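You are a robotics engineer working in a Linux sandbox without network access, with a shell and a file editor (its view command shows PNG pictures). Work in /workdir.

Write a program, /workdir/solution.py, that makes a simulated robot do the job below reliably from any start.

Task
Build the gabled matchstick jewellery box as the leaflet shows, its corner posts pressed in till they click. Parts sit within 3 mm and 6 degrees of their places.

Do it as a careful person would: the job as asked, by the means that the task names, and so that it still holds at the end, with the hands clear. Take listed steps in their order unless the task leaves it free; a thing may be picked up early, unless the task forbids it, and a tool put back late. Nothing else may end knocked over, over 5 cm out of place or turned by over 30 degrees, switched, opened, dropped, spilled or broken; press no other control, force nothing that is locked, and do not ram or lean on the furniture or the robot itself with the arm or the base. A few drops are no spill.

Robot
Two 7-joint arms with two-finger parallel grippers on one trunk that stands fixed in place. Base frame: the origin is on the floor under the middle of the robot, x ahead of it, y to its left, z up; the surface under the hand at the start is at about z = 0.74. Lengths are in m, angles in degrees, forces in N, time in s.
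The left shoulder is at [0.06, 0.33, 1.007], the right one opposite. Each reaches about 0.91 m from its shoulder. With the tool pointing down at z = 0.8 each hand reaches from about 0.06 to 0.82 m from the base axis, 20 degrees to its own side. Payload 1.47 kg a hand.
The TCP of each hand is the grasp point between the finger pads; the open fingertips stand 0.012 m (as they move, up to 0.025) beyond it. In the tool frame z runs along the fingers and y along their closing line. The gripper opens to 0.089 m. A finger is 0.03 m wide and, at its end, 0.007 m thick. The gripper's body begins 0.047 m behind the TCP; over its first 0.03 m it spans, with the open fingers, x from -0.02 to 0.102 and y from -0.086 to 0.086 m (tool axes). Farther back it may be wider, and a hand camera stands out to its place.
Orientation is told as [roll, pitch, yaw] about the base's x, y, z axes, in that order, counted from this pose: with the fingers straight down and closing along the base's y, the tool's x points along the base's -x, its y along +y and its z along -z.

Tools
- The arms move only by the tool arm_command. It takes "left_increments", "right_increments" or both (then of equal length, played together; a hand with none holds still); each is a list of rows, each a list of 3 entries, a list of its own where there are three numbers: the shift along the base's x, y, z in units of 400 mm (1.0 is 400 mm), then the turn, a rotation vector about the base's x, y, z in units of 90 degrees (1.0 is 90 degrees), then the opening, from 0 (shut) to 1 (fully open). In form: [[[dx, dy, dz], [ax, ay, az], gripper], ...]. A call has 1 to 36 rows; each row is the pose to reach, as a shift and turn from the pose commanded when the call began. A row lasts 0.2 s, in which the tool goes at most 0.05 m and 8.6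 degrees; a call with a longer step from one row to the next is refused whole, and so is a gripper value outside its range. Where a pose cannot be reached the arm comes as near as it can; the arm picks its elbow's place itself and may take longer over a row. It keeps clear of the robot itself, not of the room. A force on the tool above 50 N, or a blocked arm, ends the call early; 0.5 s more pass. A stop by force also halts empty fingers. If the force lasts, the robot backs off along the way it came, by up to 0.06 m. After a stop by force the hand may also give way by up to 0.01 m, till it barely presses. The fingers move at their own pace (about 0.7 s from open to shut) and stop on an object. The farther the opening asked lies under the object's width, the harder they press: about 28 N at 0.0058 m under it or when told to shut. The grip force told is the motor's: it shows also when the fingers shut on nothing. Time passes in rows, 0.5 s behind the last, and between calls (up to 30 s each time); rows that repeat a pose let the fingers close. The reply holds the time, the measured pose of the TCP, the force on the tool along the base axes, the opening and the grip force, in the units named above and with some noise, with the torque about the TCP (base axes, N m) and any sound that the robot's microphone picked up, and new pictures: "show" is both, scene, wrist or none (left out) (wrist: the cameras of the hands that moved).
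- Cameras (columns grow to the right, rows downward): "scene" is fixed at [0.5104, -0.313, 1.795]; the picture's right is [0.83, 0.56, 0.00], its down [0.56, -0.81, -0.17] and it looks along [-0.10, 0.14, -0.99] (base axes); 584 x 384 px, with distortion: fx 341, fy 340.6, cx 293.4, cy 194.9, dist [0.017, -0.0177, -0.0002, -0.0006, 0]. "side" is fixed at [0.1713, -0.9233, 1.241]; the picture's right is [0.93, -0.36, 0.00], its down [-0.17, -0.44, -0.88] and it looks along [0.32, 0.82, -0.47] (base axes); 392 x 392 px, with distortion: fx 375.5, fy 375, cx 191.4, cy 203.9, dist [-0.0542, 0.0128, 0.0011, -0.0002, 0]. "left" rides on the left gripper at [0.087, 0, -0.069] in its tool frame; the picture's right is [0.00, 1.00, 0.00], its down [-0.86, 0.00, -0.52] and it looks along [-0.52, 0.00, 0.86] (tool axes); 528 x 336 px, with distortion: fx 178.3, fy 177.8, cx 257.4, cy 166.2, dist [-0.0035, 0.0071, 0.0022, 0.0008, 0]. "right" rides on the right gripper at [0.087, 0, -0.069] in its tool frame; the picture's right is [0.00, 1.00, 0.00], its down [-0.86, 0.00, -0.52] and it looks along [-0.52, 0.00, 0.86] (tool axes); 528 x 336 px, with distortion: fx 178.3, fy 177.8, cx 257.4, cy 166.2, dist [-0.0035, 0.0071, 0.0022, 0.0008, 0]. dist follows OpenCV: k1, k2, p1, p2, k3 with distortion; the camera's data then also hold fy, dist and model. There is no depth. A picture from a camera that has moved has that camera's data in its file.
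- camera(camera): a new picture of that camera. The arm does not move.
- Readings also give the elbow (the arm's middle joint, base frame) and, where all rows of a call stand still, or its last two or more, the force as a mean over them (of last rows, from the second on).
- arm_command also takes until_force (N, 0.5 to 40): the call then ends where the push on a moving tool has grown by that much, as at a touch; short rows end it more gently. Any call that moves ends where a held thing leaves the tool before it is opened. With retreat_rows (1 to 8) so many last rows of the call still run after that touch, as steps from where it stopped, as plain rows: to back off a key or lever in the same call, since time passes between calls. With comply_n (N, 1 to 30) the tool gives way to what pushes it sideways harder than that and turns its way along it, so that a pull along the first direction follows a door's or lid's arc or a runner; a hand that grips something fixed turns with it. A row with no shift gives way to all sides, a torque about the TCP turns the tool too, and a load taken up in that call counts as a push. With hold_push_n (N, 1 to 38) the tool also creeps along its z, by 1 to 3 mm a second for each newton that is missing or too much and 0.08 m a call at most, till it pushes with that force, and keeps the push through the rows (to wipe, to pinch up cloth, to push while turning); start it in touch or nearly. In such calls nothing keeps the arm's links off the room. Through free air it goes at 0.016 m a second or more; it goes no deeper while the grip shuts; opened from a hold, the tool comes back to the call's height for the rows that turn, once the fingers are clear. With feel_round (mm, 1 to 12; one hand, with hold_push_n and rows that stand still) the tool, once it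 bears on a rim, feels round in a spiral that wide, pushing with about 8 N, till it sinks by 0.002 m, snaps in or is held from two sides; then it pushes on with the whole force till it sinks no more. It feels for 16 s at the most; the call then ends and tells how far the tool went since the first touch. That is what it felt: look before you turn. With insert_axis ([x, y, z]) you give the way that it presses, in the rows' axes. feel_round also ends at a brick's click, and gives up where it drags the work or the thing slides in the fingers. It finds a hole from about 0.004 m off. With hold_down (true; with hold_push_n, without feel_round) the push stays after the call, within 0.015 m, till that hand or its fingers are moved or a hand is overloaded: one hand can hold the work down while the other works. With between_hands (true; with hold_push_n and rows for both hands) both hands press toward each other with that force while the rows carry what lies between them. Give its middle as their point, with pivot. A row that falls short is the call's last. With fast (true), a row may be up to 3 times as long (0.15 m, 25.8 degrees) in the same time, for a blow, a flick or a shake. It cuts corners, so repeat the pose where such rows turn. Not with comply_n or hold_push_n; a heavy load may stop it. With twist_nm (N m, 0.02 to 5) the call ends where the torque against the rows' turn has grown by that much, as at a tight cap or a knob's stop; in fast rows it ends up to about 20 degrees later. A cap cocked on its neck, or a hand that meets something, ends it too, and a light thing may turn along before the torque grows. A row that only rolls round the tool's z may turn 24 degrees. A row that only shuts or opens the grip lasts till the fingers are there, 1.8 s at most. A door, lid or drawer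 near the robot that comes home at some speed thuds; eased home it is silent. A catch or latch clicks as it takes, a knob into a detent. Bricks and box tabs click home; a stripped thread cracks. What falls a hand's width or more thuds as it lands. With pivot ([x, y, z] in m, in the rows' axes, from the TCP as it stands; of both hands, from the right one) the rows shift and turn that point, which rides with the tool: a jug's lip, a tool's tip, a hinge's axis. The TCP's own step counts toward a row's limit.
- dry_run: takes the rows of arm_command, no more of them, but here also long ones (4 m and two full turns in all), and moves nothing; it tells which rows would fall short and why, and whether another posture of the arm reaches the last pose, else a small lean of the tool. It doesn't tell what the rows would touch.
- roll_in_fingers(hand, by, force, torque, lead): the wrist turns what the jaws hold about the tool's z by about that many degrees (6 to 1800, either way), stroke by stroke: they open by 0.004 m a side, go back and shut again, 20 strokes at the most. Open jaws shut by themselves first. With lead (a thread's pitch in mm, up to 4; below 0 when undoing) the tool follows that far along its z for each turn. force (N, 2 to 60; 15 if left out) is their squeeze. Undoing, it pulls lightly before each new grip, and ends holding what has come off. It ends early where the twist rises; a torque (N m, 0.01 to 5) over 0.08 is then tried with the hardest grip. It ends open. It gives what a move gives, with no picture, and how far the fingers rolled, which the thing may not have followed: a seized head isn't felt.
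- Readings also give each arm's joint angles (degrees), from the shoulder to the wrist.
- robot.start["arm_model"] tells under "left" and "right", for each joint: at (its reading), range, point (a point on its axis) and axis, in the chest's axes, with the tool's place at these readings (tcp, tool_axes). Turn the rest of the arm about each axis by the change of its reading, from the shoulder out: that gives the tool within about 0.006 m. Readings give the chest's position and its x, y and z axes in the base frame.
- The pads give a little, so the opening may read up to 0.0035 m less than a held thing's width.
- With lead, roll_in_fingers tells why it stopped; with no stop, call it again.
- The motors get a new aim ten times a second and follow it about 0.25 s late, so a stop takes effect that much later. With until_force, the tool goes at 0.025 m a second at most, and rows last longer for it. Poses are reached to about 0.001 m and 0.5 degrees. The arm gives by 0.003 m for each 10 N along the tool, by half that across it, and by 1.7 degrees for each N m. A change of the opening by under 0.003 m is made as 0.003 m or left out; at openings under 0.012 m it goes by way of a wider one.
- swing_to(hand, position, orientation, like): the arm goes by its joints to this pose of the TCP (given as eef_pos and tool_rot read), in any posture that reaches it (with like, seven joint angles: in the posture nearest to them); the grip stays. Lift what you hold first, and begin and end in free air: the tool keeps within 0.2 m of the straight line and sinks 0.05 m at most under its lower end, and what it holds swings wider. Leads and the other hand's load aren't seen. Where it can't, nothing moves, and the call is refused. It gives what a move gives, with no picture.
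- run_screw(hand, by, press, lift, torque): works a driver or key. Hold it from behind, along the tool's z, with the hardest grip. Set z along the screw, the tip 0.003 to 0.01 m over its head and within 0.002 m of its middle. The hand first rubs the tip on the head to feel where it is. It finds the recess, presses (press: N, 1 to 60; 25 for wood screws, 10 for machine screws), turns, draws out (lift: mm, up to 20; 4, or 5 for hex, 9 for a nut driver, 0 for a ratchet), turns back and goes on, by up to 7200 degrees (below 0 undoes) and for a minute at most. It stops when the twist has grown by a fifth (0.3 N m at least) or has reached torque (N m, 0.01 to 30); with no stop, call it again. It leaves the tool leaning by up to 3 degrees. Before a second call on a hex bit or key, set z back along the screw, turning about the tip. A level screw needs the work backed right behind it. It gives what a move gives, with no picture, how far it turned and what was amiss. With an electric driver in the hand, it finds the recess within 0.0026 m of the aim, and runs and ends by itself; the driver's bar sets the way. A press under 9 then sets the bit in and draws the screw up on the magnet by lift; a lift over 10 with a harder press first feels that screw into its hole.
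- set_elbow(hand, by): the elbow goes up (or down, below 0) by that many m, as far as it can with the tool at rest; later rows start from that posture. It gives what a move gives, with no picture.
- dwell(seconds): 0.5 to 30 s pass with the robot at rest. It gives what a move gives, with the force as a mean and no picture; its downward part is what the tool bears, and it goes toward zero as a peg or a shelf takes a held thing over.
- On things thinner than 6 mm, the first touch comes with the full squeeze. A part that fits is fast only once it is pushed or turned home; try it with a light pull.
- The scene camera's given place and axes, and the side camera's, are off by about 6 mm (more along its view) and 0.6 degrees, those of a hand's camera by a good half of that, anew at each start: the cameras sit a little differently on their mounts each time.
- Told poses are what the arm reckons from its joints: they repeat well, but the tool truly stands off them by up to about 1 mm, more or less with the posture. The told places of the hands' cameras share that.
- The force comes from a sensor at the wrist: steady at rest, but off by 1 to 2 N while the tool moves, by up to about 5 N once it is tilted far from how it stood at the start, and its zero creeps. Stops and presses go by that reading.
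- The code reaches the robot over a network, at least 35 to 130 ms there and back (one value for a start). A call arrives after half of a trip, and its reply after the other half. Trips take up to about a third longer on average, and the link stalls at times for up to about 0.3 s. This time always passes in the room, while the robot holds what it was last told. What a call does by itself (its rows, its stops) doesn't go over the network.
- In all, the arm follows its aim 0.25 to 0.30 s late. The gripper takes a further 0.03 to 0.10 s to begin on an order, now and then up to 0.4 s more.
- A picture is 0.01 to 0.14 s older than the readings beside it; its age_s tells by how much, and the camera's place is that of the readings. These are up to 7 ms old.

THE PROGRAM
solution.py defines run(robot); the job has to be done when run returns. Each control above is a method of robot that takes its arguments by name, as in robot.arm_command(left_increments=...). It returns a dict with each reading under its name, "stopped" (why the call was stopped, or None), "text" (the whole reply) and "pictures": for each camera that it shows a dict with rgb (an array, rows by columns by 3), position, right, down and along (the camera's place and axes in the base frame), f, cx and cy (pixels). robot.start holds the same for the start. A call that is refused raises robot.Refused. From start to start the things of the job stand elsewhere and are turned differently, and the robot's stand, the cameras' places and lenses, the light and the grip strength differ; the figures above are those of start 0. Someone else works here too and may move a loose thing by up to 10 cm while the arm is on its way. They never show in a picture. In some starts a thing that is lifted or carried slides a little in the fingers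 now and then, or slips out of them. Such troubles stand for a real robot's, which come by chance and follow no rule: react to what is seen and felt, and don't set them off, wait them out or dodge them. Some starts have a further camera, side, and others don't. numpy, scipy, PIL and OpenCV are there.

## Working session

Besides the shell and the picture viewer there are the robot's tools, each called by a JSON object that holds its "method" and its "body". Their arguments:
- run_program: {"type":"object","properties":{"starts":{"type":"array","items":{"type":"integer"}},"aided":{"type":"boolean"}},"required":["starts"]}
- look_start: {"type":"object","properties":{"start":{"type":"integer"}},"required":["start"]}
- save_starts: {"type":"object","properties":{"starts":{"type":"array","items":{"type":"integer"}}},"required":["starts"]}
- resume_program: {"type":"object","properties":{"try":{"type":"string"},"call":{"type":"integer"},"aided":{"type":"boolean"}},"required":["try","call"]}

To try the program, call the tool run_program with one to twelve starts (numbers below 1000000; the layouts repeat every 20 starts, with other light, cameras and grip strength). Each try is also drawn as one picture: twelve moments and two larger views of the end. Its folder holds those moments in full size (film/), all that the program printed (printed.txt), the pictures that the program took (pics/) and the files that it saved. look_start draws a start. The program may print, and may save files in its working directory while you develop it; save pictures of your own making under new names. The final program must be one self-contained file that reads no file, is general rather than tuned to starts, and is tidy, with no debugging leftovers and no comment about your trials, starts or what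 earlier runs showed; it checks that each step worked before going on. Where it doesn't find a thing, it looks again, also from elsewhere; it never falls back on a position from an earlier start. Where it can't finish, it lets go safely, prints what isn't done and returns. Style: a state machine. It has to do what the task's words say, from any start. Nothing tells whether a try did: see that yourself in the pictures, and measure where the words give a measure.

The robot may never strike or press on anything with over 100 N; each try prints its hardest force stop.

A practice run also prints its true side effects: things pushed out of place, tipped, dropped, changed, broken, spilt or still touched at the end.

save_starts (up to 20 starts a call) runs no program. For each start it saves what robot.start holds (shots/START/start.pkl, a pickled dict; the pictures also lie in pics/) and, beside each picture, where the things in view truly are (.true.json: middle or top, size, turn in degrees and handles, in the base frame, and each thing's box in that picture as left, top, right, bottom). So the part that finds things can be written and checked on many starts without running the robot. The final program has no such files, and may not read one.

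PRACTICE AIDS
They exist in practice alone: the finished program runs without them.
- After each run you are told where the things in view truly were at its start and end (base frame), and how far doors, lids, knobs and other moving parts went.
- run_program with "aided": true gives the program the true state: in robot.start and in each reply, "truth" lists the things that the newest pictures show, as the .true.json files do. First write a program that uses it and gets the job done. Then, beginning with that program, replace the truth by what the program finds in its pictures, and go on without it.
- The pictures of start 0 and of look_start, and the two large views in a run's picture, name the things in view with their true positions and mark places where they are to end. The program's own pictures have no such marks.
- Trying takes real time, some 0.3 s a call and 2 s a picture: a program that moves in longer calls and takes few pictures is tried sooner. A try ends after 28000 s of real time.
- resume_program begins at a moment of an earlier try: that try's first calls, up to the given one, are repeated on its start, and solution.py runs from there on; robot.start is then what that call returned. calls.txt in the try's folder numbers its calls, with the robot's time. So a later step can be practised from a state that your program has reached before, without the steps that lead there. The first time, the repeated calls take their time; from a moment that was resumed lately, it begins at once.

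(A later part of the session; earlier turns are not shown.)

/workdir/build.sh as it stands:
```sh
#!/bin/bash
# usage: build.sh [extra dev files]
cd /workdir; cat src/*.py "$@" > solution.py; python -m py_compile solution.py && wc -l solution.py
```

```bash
        """Lowers the part into its place; if it sticks, eases it in or lifts it for another attempt."""
        job, hand = self.job, self.job.hand
        hand.tare()
        home = self.sink()
        if job.part.kind in CHAMFERED or job.height < job.stroke - 8:
            for options in (dict(comply_n=3), dict(feel_round=2.5))[:1 + (job.part.kind in CHAMFERED)]:
                if not home:
                    before = job.height
                    hand.bear_down(10, 8, **options)
                    hand.ease()
                    TRACE("insert", hand, job.height)
                    home = job.height < before - 2.5 and self.sink()
        if home:
            return self.release
        hand.withdraw(job.stroke + 4 - job.height + max(hand.force[2], 0) / 2)
        job.attempts += 1
        if job.attempts == len(SEARCH):
            job.hitches = 3
            raise Hitch(f"the {job.part.kind.name} did not go in")
        return self.carry if job.attempts % 6 == 0 else self.align

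    def release(self):
        """Lets go and lifts the hand clear."""
        world, job, hand = self.world, self.job, self.job.hand
        hand.ease()
        world.loose.append(job.part)
        hand.let_go(job.plan.put_opening)
        world.lift_clear(hand)
        if job.seat is None:
            return self.doubt(job.part)
        return self.press if job.part.kind is POST and hand.clicks == job.clicks else self.verify

    def press(self):
        """Presses on the top of the post with the shut fingertips till it clicks."""
        job, hand = self.job, self.job.hand
        tips = gripper(0).tips @ hand.seen[:3, :3].T
        lowest = tips[tips[:, 2] < tips[:, 2].min() + 2.5].mean(0)
        tool = inverse(hand.shift) @ pose(carry(job.goal, EZ * POST.high[2]) - lowest, hand.seen[:3, :3])
        hand.glide(raised(tool, max(hand.aim[2, 3] - tool[2, 3], 15)), opening=0, rest=2)
        hand.tare()
        if not hand.glide(raised(tool, 5), stride=3, rest=1, until_force=5):
            raise Hitch("the post is not in its socket")
        for _ in range(16):
            hand.lower(6 if hand.force[2] < 25 else 3, 1.5, comply_n=3)
            TRACE("press", hand.force, hand.tool[2, 3] - tool[2, 3])
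            if hand.clicks > job.clicks or hand.force[2] > 40 or hand.tool[2, 3] < tool[2, 3] - 4:
                break
        self.world.lift_clear(hand)
        if hand.clicks == job.clicks:
            raise Hitch("the post did not click")
        return self.verify

    def verify(self):
        """Checks that the part sits in its seat."""
        world, job, part = self.world, self.job, self.job.part
        views = world.look(job.watchers)[0]
        share = world.refit(part, views, [job.goal, part.pose, raised(job.goal, 4), raised(job.goal, job.stroke)])
        distance, angle = astray(part, job.goal)
        TRACE("verify", views, part, share, job.goal, 0)
        if part.kind is not POST and (share < 0.3 or distance > 2.3 or angle > 4.5):
            raise Hitch(f"the {part.kind.name} does not sit in its place")
        if job.carrier.kind is BASE and part.kind is not LID:
            part.pose = job.goal
        world.loose.remove(part)
        world.built.append(part)
        next(step for step in self.steps if step).remove(job.seat)
        self.banned.clear()
        self.job, self.looks = None, 0
        return self.choose

    def recover(self):
        """After a hitch: goes on with a part that is still held, or puts it back; else looks for it."""
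        world, job = self.world, self.job
        for hand in world.hands:
            hand.settle()
            hand.tare()
        if job is None:
            return self.survey
        hand, part = job.hand, job.part
        if hand.holding:
            job.hitches += 1
            if job.hitches > 2 and job.seat is None:
                return self.abandon
            if job.hitches > 2 or len(job.plans) > 1:
                self.banned.add(job.plan.key)
                job.plan.put_joints, job.plan.put_opening, job.plans = job.plan.pick_joints, job.plan.pick_opening, [job.plan]
                job.head_for(None, world.board, job.plan.pick, 12)
            world.lift_clear(hand)
            return self.carry
        if hand.load:
            hand.let_go(job.plan.pick_opening)
            world.loose.append(part)
        world.lift_clear(hand)
        if self.board_lost:
            return self.survey
        return self.doubt(part) if part in world.loose else self.choose

    def abandon(self):
        """Sets a held part down on whatever lies beneath it."""
        world, hand, part = self.world, self.job.hand, self.job.part
        hand.lower(hand.tool[2, 3] - TABLE_HEIGHT, 4.5, until_force=4)
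        world.loose.append(part)
        hand.let_go(self.job.plan.pick_opening)
        world.lift_clear(hand)
        return self.doubt(part)

    def give_up(self):
        """Lets go safely and tells what is not done."""
        try:
            if self.job and self.job.hand.holding:
                self.abandon()
            self.finish()
        except (Hitch, self.world.robot.Refused) as hitch:
            print(f"Hitch: {hitch}.")
        print("Not done:", ", ".join(seat.kind.name for step in self.steps for seat in step) or "the last check")

    def finish(self):
        """Takes the hands clear."""
        for hand in self.world.hands:
            self.world.make_way(hand)


def run(robot):
    Builder(robot).run()
E
python - <<'E'
def sub(p,a,b):
    s=open(p).read(); assert a in s,(p,a); open(p,'w').write(s.replace(a,b,1))
import os; os.chdir('/workdir')
sub('src/50_world.py','''    def watch(self''','''    def refit(self, part, views, guesses):
        """Fits a part from each of these poses and keeps the best fit; returns the share of its edges found."""
        trials = []
        for part.pose in guesses:
            matches = fit(views, [part], self.scene, [Unknown([part], FREE / 3, pose(part.middle))], (4, 2.5, 1.5))
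            trials.append((evidence(matches, part) + 12 * (not trials), support(matches, part)[0], part.pose))
        _, share, part.pose = max(trials, key=lambda trial: trial[0])
        return share

    def watch(self''')
sub('dev/trace.py',"views, part, share, ref = a\n","views, part, share, ref, col = a\n")
sub('dev/trace.py',"        ref = ref if tag == 'pick' else ref.goal\n","")
sub('dev/trace.py',"'share %.2f' % share, 'off'","'share %.2f col %.2f' % (share, col), 'off'")
sub('dev/trace.py',"views, part, ms, slide, job = a\n","views, part, ms, slide = a; job = B.job\n")
sub('dev/trace.py',"'slide', slide.step, '+-', slide.error[[0, 2, 4]], 'off'","'slide', slide.step.round(1), 'off'")
sub('dev/trace.py',"begin survey inspect choose approach grasp carry","survey inspect choose approach grasp hand_over abandon carry")
s=open('dev/trace.py').read()
i=s.index("        _CALLS[0] = int(n);"); j=s.index("    else:\n        b = Builder")
s=s[:i]+'''        _CALLS[0] = int(n); real = getattr(b, state)
        def first():
            del b.survey
            return real
        b.survey = first
'''+s[j:]
s=s.replace("        LOG('#%d %.0fs' % (_CALLS[0], time.time() - _T0), name, info)","        if name == 'approach' and len(j.plans) > 1: info += ' RELAY'\n        if name == 'approach' and j.seat is None: info += ' STOP'\n        LOG('#%d %.0fs' % (_CALLS[0], time.time() - _T0), name, info)")
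s=s.replace("    if abs(np.linalg","    if abs(np.linalg")
s=s.replace("    return 'true-seen %s tilt %s'","    if np.linalg.norm(np.array(t['centre']) * 1000 - part.middle) > 40: return ''\n    return 'true-seen %s tilt %s'")
open('dev/trace.py','w').write(s)
E
cat > dev/plan2.py <<'E'
# planner on synthetic drops: usage plan2.py RUN kind rest yaw dx dy
exec(open('/workdir/dev/replay.py').read())
KINDS={k.name.replace(' ','_'):k for k,_ in KIT}
def lean(t): return np.degrees(np.arccos(-t[2,2].clip(-1,1)))
def advance_to(b,kind):
    w=b.world
    for step in b.steps:
        if any(s.kind is kind for s in step): return
        for s in list(step):
            p=[p for p in w.loose if p.kind is s.kind][0]; w.loose.remove(p); p.pose=b.frame_of(s); w.built.append(p); step.remove(s)
run=sys.argv[1]
for name in sys.argv[2:]:
    kind=KINDS[name]
    for ri in range(1,len(kind.rests)):
        for yaw in (20,130):
            n=[s for s in states(run) if s[1]=='choose'][0][0]
            b=state(run,n,'choose'); w=b.world; advance_to(b,kind)
            part=[p for p in w.loose if p.kind is kind][0]
            places=[f for f in free_places(kind,w.relief(part)) if abs(f[2,:3]@kind.rests[ri][2]-1)<1e-3]
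            if not places: print(name,ri,'no place'); continue
            f=places[0]; m=carry(f,kind.middle); part.pose=pose(m)@placed(yaw=yaw)@pose(-m)@f
            t=time.time(); seat=[s for st in b.steps for s in st if s.kind is kind][0]
            job=b.job_for([(part,seat)],direct) or b.detour([(part,seat)])
            print(name,ri,yaw,m.round(),'%.0fs'%(time.time()-t),'NONE' if job is None else ('STOP ' if job.seat is None else '')+' | '.join('%s w%.0f c%.1f lean %.0f/%.0f'%(p.hand.name,p.width,p.cost,lean(p.pick@p.grip),lean(p.put@p.grip)) for p in job.plans),flush=True)
E
./build.sh dev/trace.py; timeout 560 python dev/plan2.py 018_start9 post end_wall long_wall gable ridge
```

```text
2272 solution.py
post 1 20 [510. 180. 760.] 1s right w18 c8.1 lean 30/60
post 1 130 [510. 180. 760.] 0s left w18 c11.1 lean 10/80
end_wall 1 20 [ 440. -130.  754.] 22s right w74 c9.3 lean 0/54 | left w5 c0.3 lean 45/0
end_wall 1 130 [ 440. -130.  754.] 22s right w74 c9.4 lean 0/54 | left w5 c0.3 lean 45/0
long_wall 1 no place
long_wall 1 no place
gable 1 20 [470.   0. 756.] 16s left w53 c5.9 lean 0/61 | right w9 c5.5 lean 47/20
gable 1 130 [470.   0. 756.] 12s right w53 c5.8 lean 0/44 | left w9 c5.3 lean 53/20
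gable 2 20 [470.   0. 756.] 13s left w53 c5.4 lean 0/44 | right w9 c5.2 lean 51/20
gable 2 130 [470.   0. 756.] 12s right w53 c5.6 lean 0/54 | left w9 c5.6 lean 52/20
ridge 1 20 [ 590. -220.  758.] 18s right w23 c5.8 lean 17/43 | left w7 c4.3 lean 52/0
ridge 1 130 [ 590. -220.  758.] 16s left w23 c5.3 lean 17/56 | right w7 c4.0 lean 42/0
```

```bash
cd /workdir
./build.sh dev/trace.py; python -m pyflakes solution.py 2>/dev/null | head -20
```

```text
2272 solution.py
```

{"method": "run_program", "body": {"starts": [7,0,5,9], "aided": true}}

```text
start 7: the program ran to its end; ended at 1461 s after 980 calls; force stops 0; side effects: none; picture: runs/019_start7/film.png
truly, at the start (base frame, m): ring cushion middle [0.382, -0.183, 0.763], turned -90.0 degrees; earring dish middle [0.49, -0.381, 0.763], turned -84.0 degrees; earring dish middle [0.382, -0.327, 0.763], turned -90.0 degrees; long wall middle [0.627, 0.245, 0.788], turned -90.0 degrees; long wall middle [0.58, 0.245, 0.788], turned -90.0 degrees; end wall middle [0.533, 0.3, 0.788], turned -90.0 degrees; end wall middle [0.533, 0.19, 0.788], turned -90.0 degrees; lid board middle [0.412, -0.025, 0.769], turned -90.0 degrees; gable end middle [0.432, 0.25, 0.778], turned -90.0 degrees; gable end middle [0.484, 0.25, 0.778], turned 90.0 degrees; roof panel middle [0.53, -0.25, 0.762], turned -90.0 degrees; roof panel middle [0.64, -0.259, 0.762], turned 89.0 degrees; ridge middle [0.635, -0.405, 0.769], turned -141.0 degrees; finial middle [0.425, -0.404, 0.762], turned 127.0 degrees; finial middle [0.513, -0.463, 0.747], turned 175.0 degrees; corner post middle [0.373, 0.345, 0.794], turned -90.0 degrees
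truly, at the end (base frame, m): ring cushion middle [0.569, -0.025, 0.769], turned -90.0 degrees; earring dish middle [0.569, 0.022, 0.769], turned -91.0 degrees; earring dish middle [0.568, -0.072, 0.769], turned -90.0 degrees; long wall middle [0.611, -0.025, 0.804], turned -90.0 degrees; long wall middle [0.526, -0.024, 0.804], turned -90.0 degrees; end wall middle [0.569, 0.055, 0.804], turned -180.0 degrees; end wall middle [0.569, -0.105, 0.804], turned 179.0 degrees; lid board middle [0.568, -0.024, 0.857], turned -90.0 degrees; gable end middle [0.568, 0.05, 0.874], turned 180.0 degrees; gable end middle [0.567, -0.099, 0.874], turned 0.0 degrees; roof panel middle [0.53, -0.024, 0.877], turned -90.0 degrees; roof panel middle [0.605, -0.026, 0.877], turned 90.0 degrees; ridge middle [0.568, -0.024, 0.905], turned -90.0 degrees; finial middle [0.568, 0.035, 0.923], turned 158.0 degrees; finial middle [0.568, -0.081, 0.924], turned 157.0 degrees; corner post middle [0.526, 0.055, 0.8], turned -90.0 degrees
Hitch: the dish has left the fingers.
Hitch: the end wall has left the fingers.
END #980 2213s hitches 2 left 0

start 0: the program ran to its end; ended at 1830 s after 1105 calls; force stops 0; side effects: none; picture: runs/019_start0/film.png
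truly, at the start (base frame, m): ring cushion middle [0.393, -0.268, 0.763], turned 94.0 degrees; earring dish middle [0.375, -0.364, 0.763], turned -22.0 degrees; earring dish middle [0.34, -0.436, 0.763], turned 144.0 degrees; long wall middle [0.627, 0.145, 0.788], turned -90.0 degrees; long wall middle [0.58, 0.145, 0.788], turned -90.0 degrees; end wall middle [0.533, 0.2, 0.788], turned -90.0 degrees; end wall middle [0.533, 0.09, 0.788], turned -90.0 degrees; lid board middle [0.412, -0.125, 0.769], turned -90.0 degrees; gable end middle [0.432, 0.15, 0.778], turned -90.0 degrees; gable end middle [0.484, 0.15, 0.778], turned 90.0 degrees; roof panel middle [0.487, -0.35, 0.762], turned -90.0 degrees; roof panel middle [0.599, -0.35, 0.762], turned 90.0 degrees; ridge middle [0.562, -0.493, 0.769], turned 0.0 degrees; finial middle [0.327, -0.501, 0.752], turned -144.0 degrees; finial middle [0.416, -0.445, 0.762], turned -168.0 degrees; corner post middle [0.373, 0.245, 0.794], turned -90.0 degrees
truly, at the end (base frame, m): ring cushion middle [0.57, -0.11, 0.769], turned 90.0 degrees; earring dish middle [0.57, -0.063, 0.769], turned 90.0 degrees; earring dish middle [0.57, -0.157, 0.769], turned -90.0 degrees; long wall middle [0.527, -0.11, 0.804], turned -90.0 degrees; long wall middle [0.612, -0.11, 0.804], turned -90.0 degrees; end wall middle [0.569, -0.03, 0.804], turned -180.0 degrees; end wall middle [0.57, -0.19, 0.804], turned 180.0 degrees; lid board middle [0.57, -0.111, 0.857], turned -90.0 degrees; gable end middle [0.57, -0.037, 0.874], turned 180.0 degrees; gable end middle [0.57, -0.185, 0.874], turned 0.0 degrees; roof panel middle [0.532, -0.111, 0.877], turned -90.0 degrees; roof panel middle [0.607, -0.112, 0.877], turned 90.0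 degrees; ridge middle [0.458, -0.084, 0.758], turned 85.0 degrees; finial middle [0.327, -0.501, 0.752], turned -144.0 degrees; finial middle [0.417, -0.431, 0.763], turned -168.0 degrees; corner post middle [0.527, -0.03, 0.8], turned -90.0 degrees
Hitch: the left hand did not get where it was sent.
Hitch: the left hand did not get where it was sent.
Hitch: the ridge does not sit in its place.
No way was found to take the ridge.
No way was found to take the ridge.
No way was found to take the ridge.
No way was found to take the ridge.
No way was found to take the ridge.
No way was found to take the ridge.
No way was found to take the ridge.
No way was found to take the ridge.
No way was found to take the ridge.
No way was found to take the ridge.
No way was found to take the ridge.
No way was found to take the ridge.
Not done: ridge, finial, finial
END #1105 2746s hitches 3 left 3

start 5: the program ran to its end; ended at 875 s after 528 calls; force stops 0; side effects: none; picture: runs/019_start5/film.png
truly, at the start (base frame, m): ring cushion middle [0.317, -0.13, 0.763], turned 149.0 degrees; earring dish middle [0.332, -0.207, 0.763], turned -90.0 degrees; earring dish middle [0.332, -0.277, 0.763], turned -90.0 degrees; long wall middle [0.577, 0.295, 0.788], turned -90.0 degrees; long wall middle [0.53, 0.295, 0.788], turned -90.0 degrees; end wall middle [0.483, 0.35, 0.788], turned -90.0 degrees; end wall middle [0.483, 0.24, 0.788], turned -90.0 degrees; lid board middle [0.362, 0.025, 0.769], turned -90.0 degrees; gable end middle [0.382, 0.3, 0.778], turned -90.0 degrees; gable end middle [0.434, 0.3, 0.778], turned 90.0 degrees; roof panel middle [0.437, -0.2, 0.762], turned -90.0 degrees; roof panel middle [0.549, -0.2, 0.762], turned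 90.0 degrees; ridge middle [0.561, -0.345, 0.769], turned -154.0 degrees; finial middle [0.385, -0.35, 0.762], turned 130.0 degrees; finial middle [0.458, -0.355, 0.762], turned -142.0 degrees; corner post middle [0.323, 0.395, 0.794], turned -90.0 degrees
truly, at the end (base frame, m): ring cushion middle [0.518, 0.024, 0.769], turned 90.0 degrees; earring dish middle [0.519, 0.071, 0.769], turned -90.0 degrees; earring dish middle [0.518, -0.022, 0.769], turned 90.0 degrees; long wall middle [0.607, 0.291, 0.757], turned -91.0 degrees; long wall middle [0.53, 0.295, 0.788], turned -90.0 degrees; end wall middle [0.483, 0.35, 0.788], turned -90.0 degrees; end wall middle [0.483, 0.24, 0.788], turned -90.0 degrees; lid board middle [0.362, 0.025, 0.769], turned -90.0 degrees; gable end middle [0.382, 0.3, 0.778], turned -90.0 degrees; gable end middle [0.434, 0.3, 0.778], turned 90.0 degrees; roof panel middle [0.437, -0.2, 0.762], turned -90.0 degrees; roof panel middle [0.549, -0.2, 0.762], turned 90.0 degrees; ridge middle [0.563, -0.346, 0.769], turned -151.0 degrees; finial middle [0.385, -0.35, 0.763], turned 130.0 degrees; finial middle [0.458, -0.355, 0.763], turned -142.0 degrees; corner post middle [0.476, -0.055, 0.8], turned 180.0 degrees
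Hitch: the long wall has left the fingers.
No way was found to take the long wall.
No way was found to take the long wall.
No way was found to take the long wall.
No way was found to take the long wall.
No way was found to take the long wall.
No way was found to take the long wall.
No way was found to take the long wall.
No way was found to take the long wall.
No way was found to take the long wall.
No way was found to take the long wall.
No way was found to take the long wall.
No way was found to take the long wall.
Not done: long wall, long wall, end wall, end wall, lid, gable, gable, roof panel, roof panel, ridge, finial, finial
END #528 1365s hitches 1 left 12

start 9: the program ran to its end; ended at 1430 s after 975 calls; force stops 0; side effects: none; picture: runs/019_start9/film.png
truly, at the start (base frame, m): ring cushion middle [0.396, -0.139, 0.763], turned -36.0 degrees; earring dish middle [0.406, -0.371, 0.763], turned 156.0 degrees; earring dish middle [0.446, -0.235, 0.763], turned 26.0 degrees; long wall middle [0.677, 0.295, 0.788], turned -90.0 degrees; long wall middle [0.63, 0.295, 0.788], turned -90.0 degrees; end wall middle [0.583, 0.35, 0.788], turned -90.0 degrees; end wall middle [0.583, 0.24, 0.788], turned -90.0 degrees; lid board middle [0.462, 0.025, 0.769], turned -90.0 degrees; gable end middle [0.482, 0.3, 0.778], turned -90.0 degrees; gable end middle [0.534, 0.3, 0.778], turned 90.0 degrees; roof panel middle [0.537, -0.2, 0.762], turned -90.0 degrees; roof panel middle [0.649, -0.2, 0.762], turned 90.0 degrees; ridge middle [0.612, -0.343, 0.769], turned 0.0 degrees; finial middle [0.54, -0.104, 0.762], turned -87.0 degrees; finial middle [0.506, -0.315, 0.762], turned 108.0 degrees; corner post middle [0.423, 0.395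, 0.794], turned -90.0 degrees
truly, at the end (base frame, m): ring cushion middle [0.619, 0.025, 0.769], turned -90.0 degrees; earring dish middle [0.619, -0.022, 0.769], turned -90.0 degrees; earring dish middle [0.619, 0.072, 0.769], turned 90.0 degrees; long wall middle [0.661, 0.025, 0.804], turned -90.0 degrees; long wall middle [0.576, 0.025, 0.804], turned -90.0 degrees; end wall middle [0.619, -0.055, 0.804], turned -180.0 degrees; end wall middle [0.619, 0.105, 0.804], turned 180.0 degrees; lid board middle [0.618, 0.025, 0.857], turned -90.0 degrees; gable end middle [0.618, 0.099, 0.874], turned -179.0 degrees; gable end middle [0.619, -0.049, 0.874], turned 0.0 degrees; roof panel middle [0.581, 0.025, 0.877], turned -90.0 degrees; roof panel middle [0.656, 0.025, 0.877], turned 90.0 degrees; ridge middle [0.619, 0.025, 0.905], turned 90.0 degrees; finial middle [0.62, -0.033, 0.923], turned -69.0 degrees; finial middle [0.619, 0.084, 0.923], turned -157.0 degrees; corner post middle [0.661, 0.105, 0.8], turned -89.0 degrees
Hitch: the finial has left the fingers.
END #975 2113s hitches 1 left 0
```

```bash
cd /workdir && wc -l src/*.py dev/*.py && ls runs
```

```text
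    10 src/00_head.py
   153 src/10_geometry.py
    57 src/15_shape.py
   168 src/20_parts.py
   238 src/30_vision.py
   223 src/35_finding.py
   286 src/40_arm.py
    86 src/45_space.py
   228 src/47_grasp.py
   315 src/50_world.py
   389 src/60_builder.py
    50 dev/15_shape_new.py
    30 dev/calib5.py
    23 dev/cam.py
    53 dev/core.py
    49 dev/dimfit.py
    29 dev/exp1.py
    11 dev/exp2.py
    47 dev/exp3.py
    46 dev/exp4.py
    34 dev/exp5.py
    46 dev/exp6.py
    19 dev/exp7.py
    11 dev/exp8.py
    29 dev/kin.py
    47 dev/lib0.py
    58 dev/models.py
    14 dev/mont.py
     1 dev/only_posts.py
    24 dev/plan2.py
    38 dev/plantest.py
    30 dev/replay.py
    23 dev/sliptest.py
    45 dev/surv.py
    14 dev/t1.py
    17 dev/t2.py
   119 dev/trace.py
    13 dev/util.py
     9 dev/v5.py
  3082 total
002_start19
003_start0
004_start0
005_start0
006_start0
007_start0
008_start0
009_start0
010_start0
011_start0
012_start0
012_start2
013_start0
013_start2
014_start1
014_start11
014_start12
014_start13
014_start15
014_start16
014_start17
014_start19
014_start2
014_start4
014_start6
014_start8
015_start7
016_start7
017_start7
018_start0
018_start5
018_start7
018_start9
019_start0
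019_start5
019_start7
019_start9
```

```bash
cd /workdir && cat src/00_head.py src/10_geometry.py src/15_shape.py src/20_parts.py
```

```text
import functools
import itertools

import cv2
import numpy as np
from scipy import ndimage
from scipy.spatial import ConvexHull
from scipy.spatial.transform import Rotation


# --------------------------------------------------------------------------
# Poses and solids. Lengths are in mm, angles in degrees, poses are 4 x 4.
# --------------------------------------------------------------------------

EX, EY, EZ = np.eye(3)


def unit(v):
    return v / (np.linalg.norm(v, axis=-1, keepdims=True) + 1e-12)


def turn(vector):
    """Rotation matrix of a rotation vector in degrees."""
    return cv2.Rodrigues(np.radians(np.asarray(vector, float)))[0]


def turn_of(rotation):
    """Rotation vector in degrees of a rotation matrix."""
    return Rotation.from_matrix(rotation).as_rotvec(degrees=True)


def pose(position=(0, 0, 0), rotation=np.eye(3)):
    result = np.eye(4)
    result[:3, :3] = rotation
    result[:3, 3] = position
    return result


def placed(x=0.0, y=0.0, z=0.0, yaw=0.0):
    return pose((x, y, z), turn(EZ * yaw))


def inverse(frame):
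    return pose(-frame[:3, :3].T @ frame[:3, 3], frame[:3, :3].T)


def trued(frame):
    """The pose without the rounding errors that long chains of products leave in its axes."""
    axes = frame[:3, :3]
    return pose(frame[:3, 3], axes @ (1.5 * np.eye(3) - 0.5 * axes.T @ axes))


def carry(frame, points):
    return np.asarray(points, float) @ frame[:3, :3].T + frame[:3, 3]


def carry_all(frames, points):
    """The same points carried by each of many poses."""
    return points @ frames[:, :3, :3].transpose(0, 2, 1) + frames[:, None, :3, 3]


def raised(frame, height):
    return placed(z=height) @ frame


def twist(step):
    """Pose of a small step: three shifts and a rotation vector."""
    return pose(step[:3], turn(step[3:]))


def step_of(frame):
    return np.r_[frame[:3, 3], turn_of(frame[:3, :3])]


def gap(one, other):
    """Distance and angle between two poses."""
    step = step_of(inverse(one) @ other)
    return np.linalg.norm(step[:3]), np.linalg.norm(step[3:])


class Solid:
    """Convex solid between two polygons with the same number of corners."""

    def __init__(self, first, second, paint):
        first, second = np.array(first, float), np.array(second, float)
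        count = len(first)
        self.paint = paint
        self.corners = np.vstack([first, second])
        self.middle = self.corners.mean(0)
        self.radius = np.linalg.norm(self.corners - self.middle, axis=1).max()
        ring = np.arange(count)
        after = np.roll(ring, -1)
        self.faces = [ring, ring + count] + [np.array([a, b, b + count, a + count]) for a, b in zip(ring, after)]
        self.edges = np.vstack([np.c_[ring, after], np.c_[ring, after] + count, np.c_[ring, ring + count]])
        self.edge_faces = np.vstack([np.c_[ring * 0, ring + 2], np.c_[ring * 0 + 1, ring + 2],
                                     np.c_[np.roll(ring, 1) + 2, ring + 2]])
        normals = []
        for face in self.faces:
            loop = self.corners[face]
            normal = unit(np.cross(loop, np.roll(loop, -1, 0)).sum(0))
            normals.append(normal * np.sign(normal @ (loop.mean(0) - self.middle)))
        self.normals = np.array(normals)
        self.offsets = np.array([n @ self.corners[f[0]] for n, f in zip(self.normals, self.faces)])

    def moved(self, frame):
        corners = carry(frame, self.corners)
        return Solid(*np.split(corners, 2), self.paint)

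    def holds(self, points, margin=0.0):
        return (points @ self.normals.T - self.offsets).max(-1) <= margin

    def skin(self, spacing):
        """Points spread over the surface."""
        def between(one, other):
            count = int(np.ceil(np.linalg.norm(other - one, axis=-1).max() / spacing))
            return np.linspace(one, other, count + 1)

        first, second = np.split(self.corners, 2)
        rims = np.vstack([between(np.array([first[k - 1], second[k - 1]]), np.array([first[k], second[k]]))[1:]
                          for k in range(len(first))])
        sheets = [between(rims[:, 0], rims[:, 1])] + [between(rim, rim * 0 + rim.mean(0))[1:, ::2]
                                                      for rim in (rims[:, 0], rims[:, 1])]
        return np.vstack([sheet.reshape(-1, 3) for sheet in sheets])

    def tops(self, frame, xs, ys):
        """Heights of the solid over a grid, once it is carried by the frame; -inf beside it."""
        normals = self.normals @ frame[:3, :3].T
        offsets = self.offsets + normals @ frame[:3, 3]
        upward = np.where(np.abs(normals[:, 2]) < 1e-4, 1e-4, normals[:, 2])
        levels = np.array([(d - n[0] * xs[:, None] - n[1] * ys) / u for n, d, u in zip(normals, offsets, upward)])
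        top = levels[upward > 0].min(0)
        return np.where(top >= levels[upward < 0].max(0), top, -np.inf)


def prism(outline, axis, span, paint):
    """Outline in the two other axes, drawn out along one axis."""
    return Solid(*[np.insert(np.array(outline, float), axis, end, 1) for end in span], paint)


def box(xs, ys, zs, paint):
    """Box from three spans; a single number is a span about zero."""
    xs, ys, zs = [(-s, s) if np.isscalar(s) else s for s in (xs, ys, zs)]
    return prism([(xs[0], ys[0]), (xs[1], ys[0]), (xs[1], ys[1]), (xs[0], ys[1])], 2, zs, paint)


def cone(radii, zs, paint, at=(0, 0), sides=16):
    angles = np.arange(sides) * 2 * np.pi / sides
    rings = [np.c_[at[0] + r * np.cos(angles), at[1] + r * np.sin(angles), np.full(sides, z)]
             for r, z in zip(radii, zs)]
    return Solid(*rings, paint)


def repeated(solids, *yaws):
    """The solids, and copies of them turned about z."""
    return solids + [s.moved(placed(yaw=yaw)) for yaw in yaws for s in solids]


def mirrored(solids, axis):
    flip = np.eye(4)
    flip[axis, axis] = -1
    return solids + [s.moved(flip) for s in solids]




class Shape:
    """A rigid thing made of convex solids, and of lines printed on it."""

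    def __init__(self, solids, lines=(), spacing=4.0):
        self.solids = solids
        self.spacing = spacing
        self.corners = np.vstack([s.corners for s in solids])
        self.starts = np.cumsum([0] + [len(s.corners) for s in solids[:-1]])
        lines = np.array(lines, float).reshape(-1, 2, 3)
        self.edge_ends = np.vstack([s.corners[s.edges] for s in solids] + [lines])
        self.edge_normals = np.vstack([s.normals[s.edge_faces] for s in solids] + [np.tile(EZ, (len(lines), 2, 1))])
        self.edge_offsets = np.einsum("efk,ek->ef", self.edge_normals, self.edge_ends[:, 0])
        self.edge_line = np.arange(len(self.edge_ends)) >= len(self.edge_ends) - len(lines)
        self.edge_smooth = (np.prod(self.edge_normals, 1).sum(1) > 0.8) & ~self.edge_line
        self.low, self.high = self.corners.min(0), self.corners.max(0)
        self.middle = (self.low + self.high) / 2

    def skin(self):
        return np.vstack([s.skin(7) for s in self.solids])

    def core(self):
        points = np.vstack([s.middle + 0.8 * (s.skin(5) - s.middle) for s in self.solids])
        return points[np.random.default_rng(0).permutation(len(points))[:300]]

    def holds(self, points, margin=0.0):
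        """Which points lie in the thing or within the margin of it."""
        result = np.all((points > self.low - margin) & (points < self.high + margin), -1)
        result[result] = np.any([s.holds(points[result], margin) for s in self.solids], 0)
        return result


class Body:
    """A shape at a pose."""

    def __init__(self, shape, frame):
        self.shape, self.pose = shape, frame

    @property
    def middle(self):
        return carry(self.pose, self.shape.middle)

    @property
    def corners(self):
        return carry(self.pose, self.shape.corners)


# Paints, with their colours on faces that look up and on upright faces.
NOTHING, HAND, TABLE, GREEN, WOOD, BEECH, RED, BLUE, VELVET, WALNUT, DARK = range(11)
LIT = np.array([(160, 160, 162), (20, 20, 20), (215, 212, 208), (42, 100, 72), (225, 190, 135), (205, 150, 100),
                (160, 40, 30), (28, 55, 140), (125, 35, 45), (120, 78, 58), (45, 30, 15)], float)
SHADED = np.array([(160, 160, 162), (20, 20, 20), (150, 148, 145), (20, 55, 38), (125, 92, 50), (115, 70, 35),
                   (100, 22, 18), (15, 28, 85), (70, 15, 22), (48, 26, 14), (45, 30, 15)], float)
GRID_LINE = np.array([30, 45, 40], np.float32)


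# --------------------------------------------------------------------------
# The kit. Each part is drawn as it sits in the box, with y along the box.
# --------------------------------------------------------------------------

class Kind(Shape):
    """A sort of part.

    likes:   rotation vectors that, about its middle, leave it the same
    rests:   rotation vectors that lay it as it can lie, the usual way first
    pinches: where the fingers can take it: closing axis, the solid they press on, a point to aim at
    stroke:  how far it goes straight down into its seat
    """

    def __init__(self, name, solids, likes=(), rests=(), pinches=(), stroke=0.0, rack=None):
        super().__init__(solids, spacing=3.0)
        self.name, self.pinches, self.stroke, self.rack = name, pinches, stroke, rack
        self.likes = np.array([pose(self.middle - turn(v) @ self.middle, turn(v)) for v in [(0, 0, 0), *likes]])
        self.rests = [turn(v) for v in [(0, 0, 0), *rests]]


class Part(Body):
    def __init__(self, kind, frame):
        super().__init__(kind, frame)
        self.kind = kind
        self.vague = False

    @property
    def flat(self):
        """Whether it lies level, the usual way up."""
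        return (self.pose @ self.kind.likes)[:, 2, 2].max() > 0.998


def rack(length, slot, width, height):
    return Shape(repeated([box(length + 5, (slot, width), (0, height), BEECH),
                           box((length + 0.7, length + 5), slot, (0, height), BEECH)], 180))


def base_kind():
    body = (-16, 0)
    ends = [box(58.7, (85.2, 96.1), body, WOOD), box(37.3, (74.8, 85.2), body, WOOD),
            box(25.5, (64.6, 74.8), body, WOOD), box(25.5, (22.4, 29.3), body, WOOD),
            box(60.3, (96.1, 97.7), (-3.5, -0.4), RED), box(60.3, (96.1, 97.7), (-16, -3.5), WOOD),
            box(58.7, (74.8, 85.2), (-16, -9.5), DARK), box(36.4, (98.3, 110.3), (-16, -7), BEECH)]
    sides = [box((25.5, 58.7), 74.8, body, WOOD), *mirrored([box((47.7, 58.7), (74.8, 85.2), body, WOOD)], 1),
             box((58.7, 60.3), 96.1, (-3.5, -0.4), RED), box((58.7, 60.3), 96.1, (-16, -3.5), WOOD),
             box((60.7, 72.6), 58.8, (-16, -7), BEECH)]
    return Kind("base", repeated(ends + sides, 180) + [box(25.5, 64.6, (-16, -10), WOOD)], likes=[EZ * 180])


def post_kind():
    corner = (3.25, 8.9)
    solids = repeated([box(corner, corner, (0, 71.3), WOOD), box(corner, corner, (71.3, 74.2), RED)], 90, 180, 270)
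    solids += [box(5, 5, (0, 73.4), WALNUT), box(5, 5, (73.4, 74.4), BEECH), box(4.85, 4.85, (-7.8, 0), WALNUT),
               Solid(*[[(s, s, z), (-s, s, z), (-s, -s, z), (s, -s, z)] for s, z in ((4.85, -7.8), (3.7, -9))], WALNUT)]
    return Kind("post", solids, likes=[EZ * 90, EZ * 180, EZ * 270], rests=[EX * 90],
                pinches=[(0, box(9, 9, (0, 72), WOOD), (0, 0, 52))], stroke=9,
                rack=Shape([box(14.3, 26, (-10, 0), BEECH)]))


def wall_kind(name, length, foot):
    solids = [box(length, 2.5, zs, paint) for zs, paint in (((0, 2.5), foot), ((2.5, 71.5), WOOD), ((71.5, 74.6), RED))]
    face, whole = box(length, 2.5, (3, 72), WOOD), box(length, 2.5, (0, 74.6), WOOD)
    pinches = [(1, face, (x * length, 0, 58)) for x in (0, 0.3, 0.6)]
    pinches += [(2, whole, (x, 0, 37)) for x in (0, 35)] if foot == RED else [(0, whole, (0, 0, z)) for z in (37, 20)]
    return Kind(name, solids, likes=[EZ * 180] + [EX * 180, EY * 180] * (foot == RED), rests=[EX * 90],
                pinches=pinches, stroke=75, rack=rack(length, 3.2, 9.3, 11.7))


def dish_kind():
    solids = [box(22.7, 14.7, (0, 1), WOOD), box(22.7, 14.7, (1, 8.2), BLUE)]
    for zs, paint in (((0, 20.6), WOOD), ((20.6, 23.5), BLUE)):
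        solids += repeated([box((22.7, 24.9), 16.9, zs, paint), box(22.7, (14.7, 16.9), zs, paint)], 180)
    body = box(25, 17, (0, 23), WOOD)
    return Kind("dish", solids, likes=[EZ * 180], rests=[EX * 90, EY * 90, EX * 180],
                pinches=[(0, body, (0, 0, 16)), (1, body, (0, 0, 16))], stroke=10)


def cushion_kind():
    body = box(25, 22, (0, 19.8), WALNUT)
    return Kind("cushion", [body, box(22.5, 19.5, (19.8, 22.4), VELVET)], likes=[EZ * 180],
                rests=[EX * 90, EY * 90, EX * 180], pinches=[(0, body, (0, 0, 16)), (1, body, (0, 0, 16))], stroke=10)


def lid_kind():
    handle = box(7, 27.5, (5, 32.7), BEECH)
    halves = [box((64, 65.7), 98.3, (0, 10), WOOD), box((65.7, 67.9), 98.3, (0, 8), WOOD),
              box((65.7, 67.9), 98.3, (8, 10.9), RED),
              box(30, (64.8, 68.7), (5, 12.5), BEECH), box(30, (79.1, 83), (5, 12.5), BEECH)]
    return Kind("lid", [box(64, 98.3, (0, 5), WOOD), box(39.2, 70.2, (-4, 0), WOOD), handle] + repeated(halves, 180),
                likes=[EZ * 180], rests=[EY * 155], stroke=4,
                pinches=[(0, handle, (0, 0, 20)), (2, box((62, 68), 60, (0, 10.5), WOOD), (64, 0, 5.2))])


def gable_kind():
    fan = (1.9, 4.6)
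    backing = [(-56.2, 0), (56.2, 0), (56.2, 2.8), (0, 42.3), (-56.2, 2.8)]
    solids = [prism([(-63.4, 0), (63.4, 0), (63.4, 6.5), (0, 50.8), (-63.4, 6.5)], 1, fan, WOOD),
              prism(backing, 1, (-4.6, 1.9), WOOD),
              *mirrored([prism([(63.4, 6.5), (63.4, 9), (0, 53.3), (0, 50.8)], 1, fan, RED)], 0)]
    pinches = [(1, prism(backing, 1, (-4.7, 4.7), WOOD), (x, 0, 28 - abs(x) / 3)) for x in (0, 30, -30)]
    return Kind("gable", solids, rests=[EX * 90, EX * -90], stroke=7.5, rack=rack(63.4, 5.2, 11.3, 8.9),
                pinches=pinches + [(2, box(8, 4.7, (0, 53), WOOD), (0, 0, 26.5))])


def roof_kind():
    dormer = prism([(18.6, 4.9), (6.7, 21.5), (-19.5, 4.9)], 1, (-11.9, 11.9), WOOD)
    solids = [box(32.8, 74.3, (0, 4.9), WOOD), dormer, box((4.2, 7.7), 11.9, (20, 22.2), RED),
              *mirrored([box((32.8, 36.1), 74.3, (0, 4.9), RED)], 0)]
    pinches = [(1, dormer, (3, 0, 12))] + [(0, box(36, 74, (0, 4.9), WOOD), (0, y, 2.5)) for y in (0, 45, -45)]
    return Kind("roof panel", solids, rests=[EX * 166, EX * -166], pinches=pinches, stroke=9)


def ridge_kind():
    def wing(inner, outer, paint):
        outline = [(inner, 0), (outer, 0), (outer, 3.4), (inner, 3.4)]
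        return prism([(x, 9.55 - 0.7 * x + rise) for x, rise in outline], 1, (-73.6, 73.6), paint)

    fin = box(3.5, 73.6, (8.8, 24.7), WOOD)
    halves = [wing(1.5, 9.8, WOOD), wing(9.8, 11.8, RED), cone((2.5, 2.5), (24.7, 34.7), BEECH, (0, 58))]
    pinches = [(0, fin, (0, y, 19)) for y in (0, 30)] + [(2, box(11, 40, (1.3, 24.7), WOOD), (0, 25, 13))]
    return Kind("ridge", [fin] + repeated(halves, 180), likes=[EZ * 180], rests=[EY * 107], pinches=pinches, stroke=6)


def finial_kind():
    outline = [(7.9, 0), (7.9, 10.6), (5.7, 14.3), (6.1, 16.9), (1, 23)]
    solids = [cone(*zip(*pair), RED) for pair in zip(outline, outline[1:])]
    return Kind("finial", solids, likes=[EZ * yaw for yaw in range(15, 360, 15)], rests=[EX * 90],
                pinches=[(1, box(2, 7.8, (1, 10.6), RED), (0, 0, 7)), (2, box(2, 2, (0, 23), RED), (0, 0, 11.5))],
                stroke=10)


BASE, POST, DISH, CUSHION, LID = base_kind(), post_kind(), dish_kind(), cushion_kind(), lid_kind()
LONG_WALL, END_WALL = wall_kind("long wall", 74.4, RED), wall_kind("end wall", 36.9, WOOD)
GABLE, ROOF, RIDGE, FINIAL = gable_kind(), roof_kind(), ridge_kind(), finial_kind()


class Seat:
    """The place of a part on the part that carries it."""

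    def __init__(self, kind, carrier, place):
        self.kind, self.carrier, self.place = kind, carrier, place


def pair(kind, carrier, place):
    return [Seat(kind, carrier, placed(yaw=yaw) @ place) for yaw in (0, 180)]


LEAFLET = (pair(POST, BASE, placed(42.5, 80)) + pair(POST, BASE, placed(42.5, -80)),
           pair(DISH, BASE, placed(0, 47, -10)) + [Seat(CUSHION, BASE, placed(0, 0, -10))],
           pair(LONG_WALL, BASE, placed(42.5, 0, 0, 90)),
           pair(END_WALL, BASE, placed(0, 80)),
           [Seat(LID, BASE, placed(z=75))],
           pair(GABLE, LID, placed(0, 73.9, 5)),
           pair(ROOF, LID, pose((30.5, 0, 25.9), turn(EY * 35))),
           [Seat(RIDGE, LID, placed(z=43.4))],
           pair(FINIAL, RIDGE, placed(0, 58, 24.7)))

TABLE_HEIGHT, BOARD_HEIGHT = 740.0, 751.0
PLAIN_BOARD = Shape([box(160, 410, (-1, 0), GREEN), box(160, 410, (-11, -1), WOOD)], spacing=8.0)
BOARD = Shape(PLAIN_BOARD.solids, [[(x, -400, 0), (x, 400, 0)] for x in range(-150, 151, 20)]
              + [[(-150, y, 0), (150, y, 0)] for y in range(-400, 401, 20)], spacing=8.0)
TABLE_TOP = Shape([box((-200, 600), 620, (-40, -11), TABLE)])
LEAFLET_SPACE = Shape([prism([(190, 0), (190, 20), (330, 260), (480, 260), (480, 0)], 1, (-400, 400), NOTHING)])
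UNSEEN_SPACE = Shape([box(220, 480, (0, 100), NOTHING)])
```

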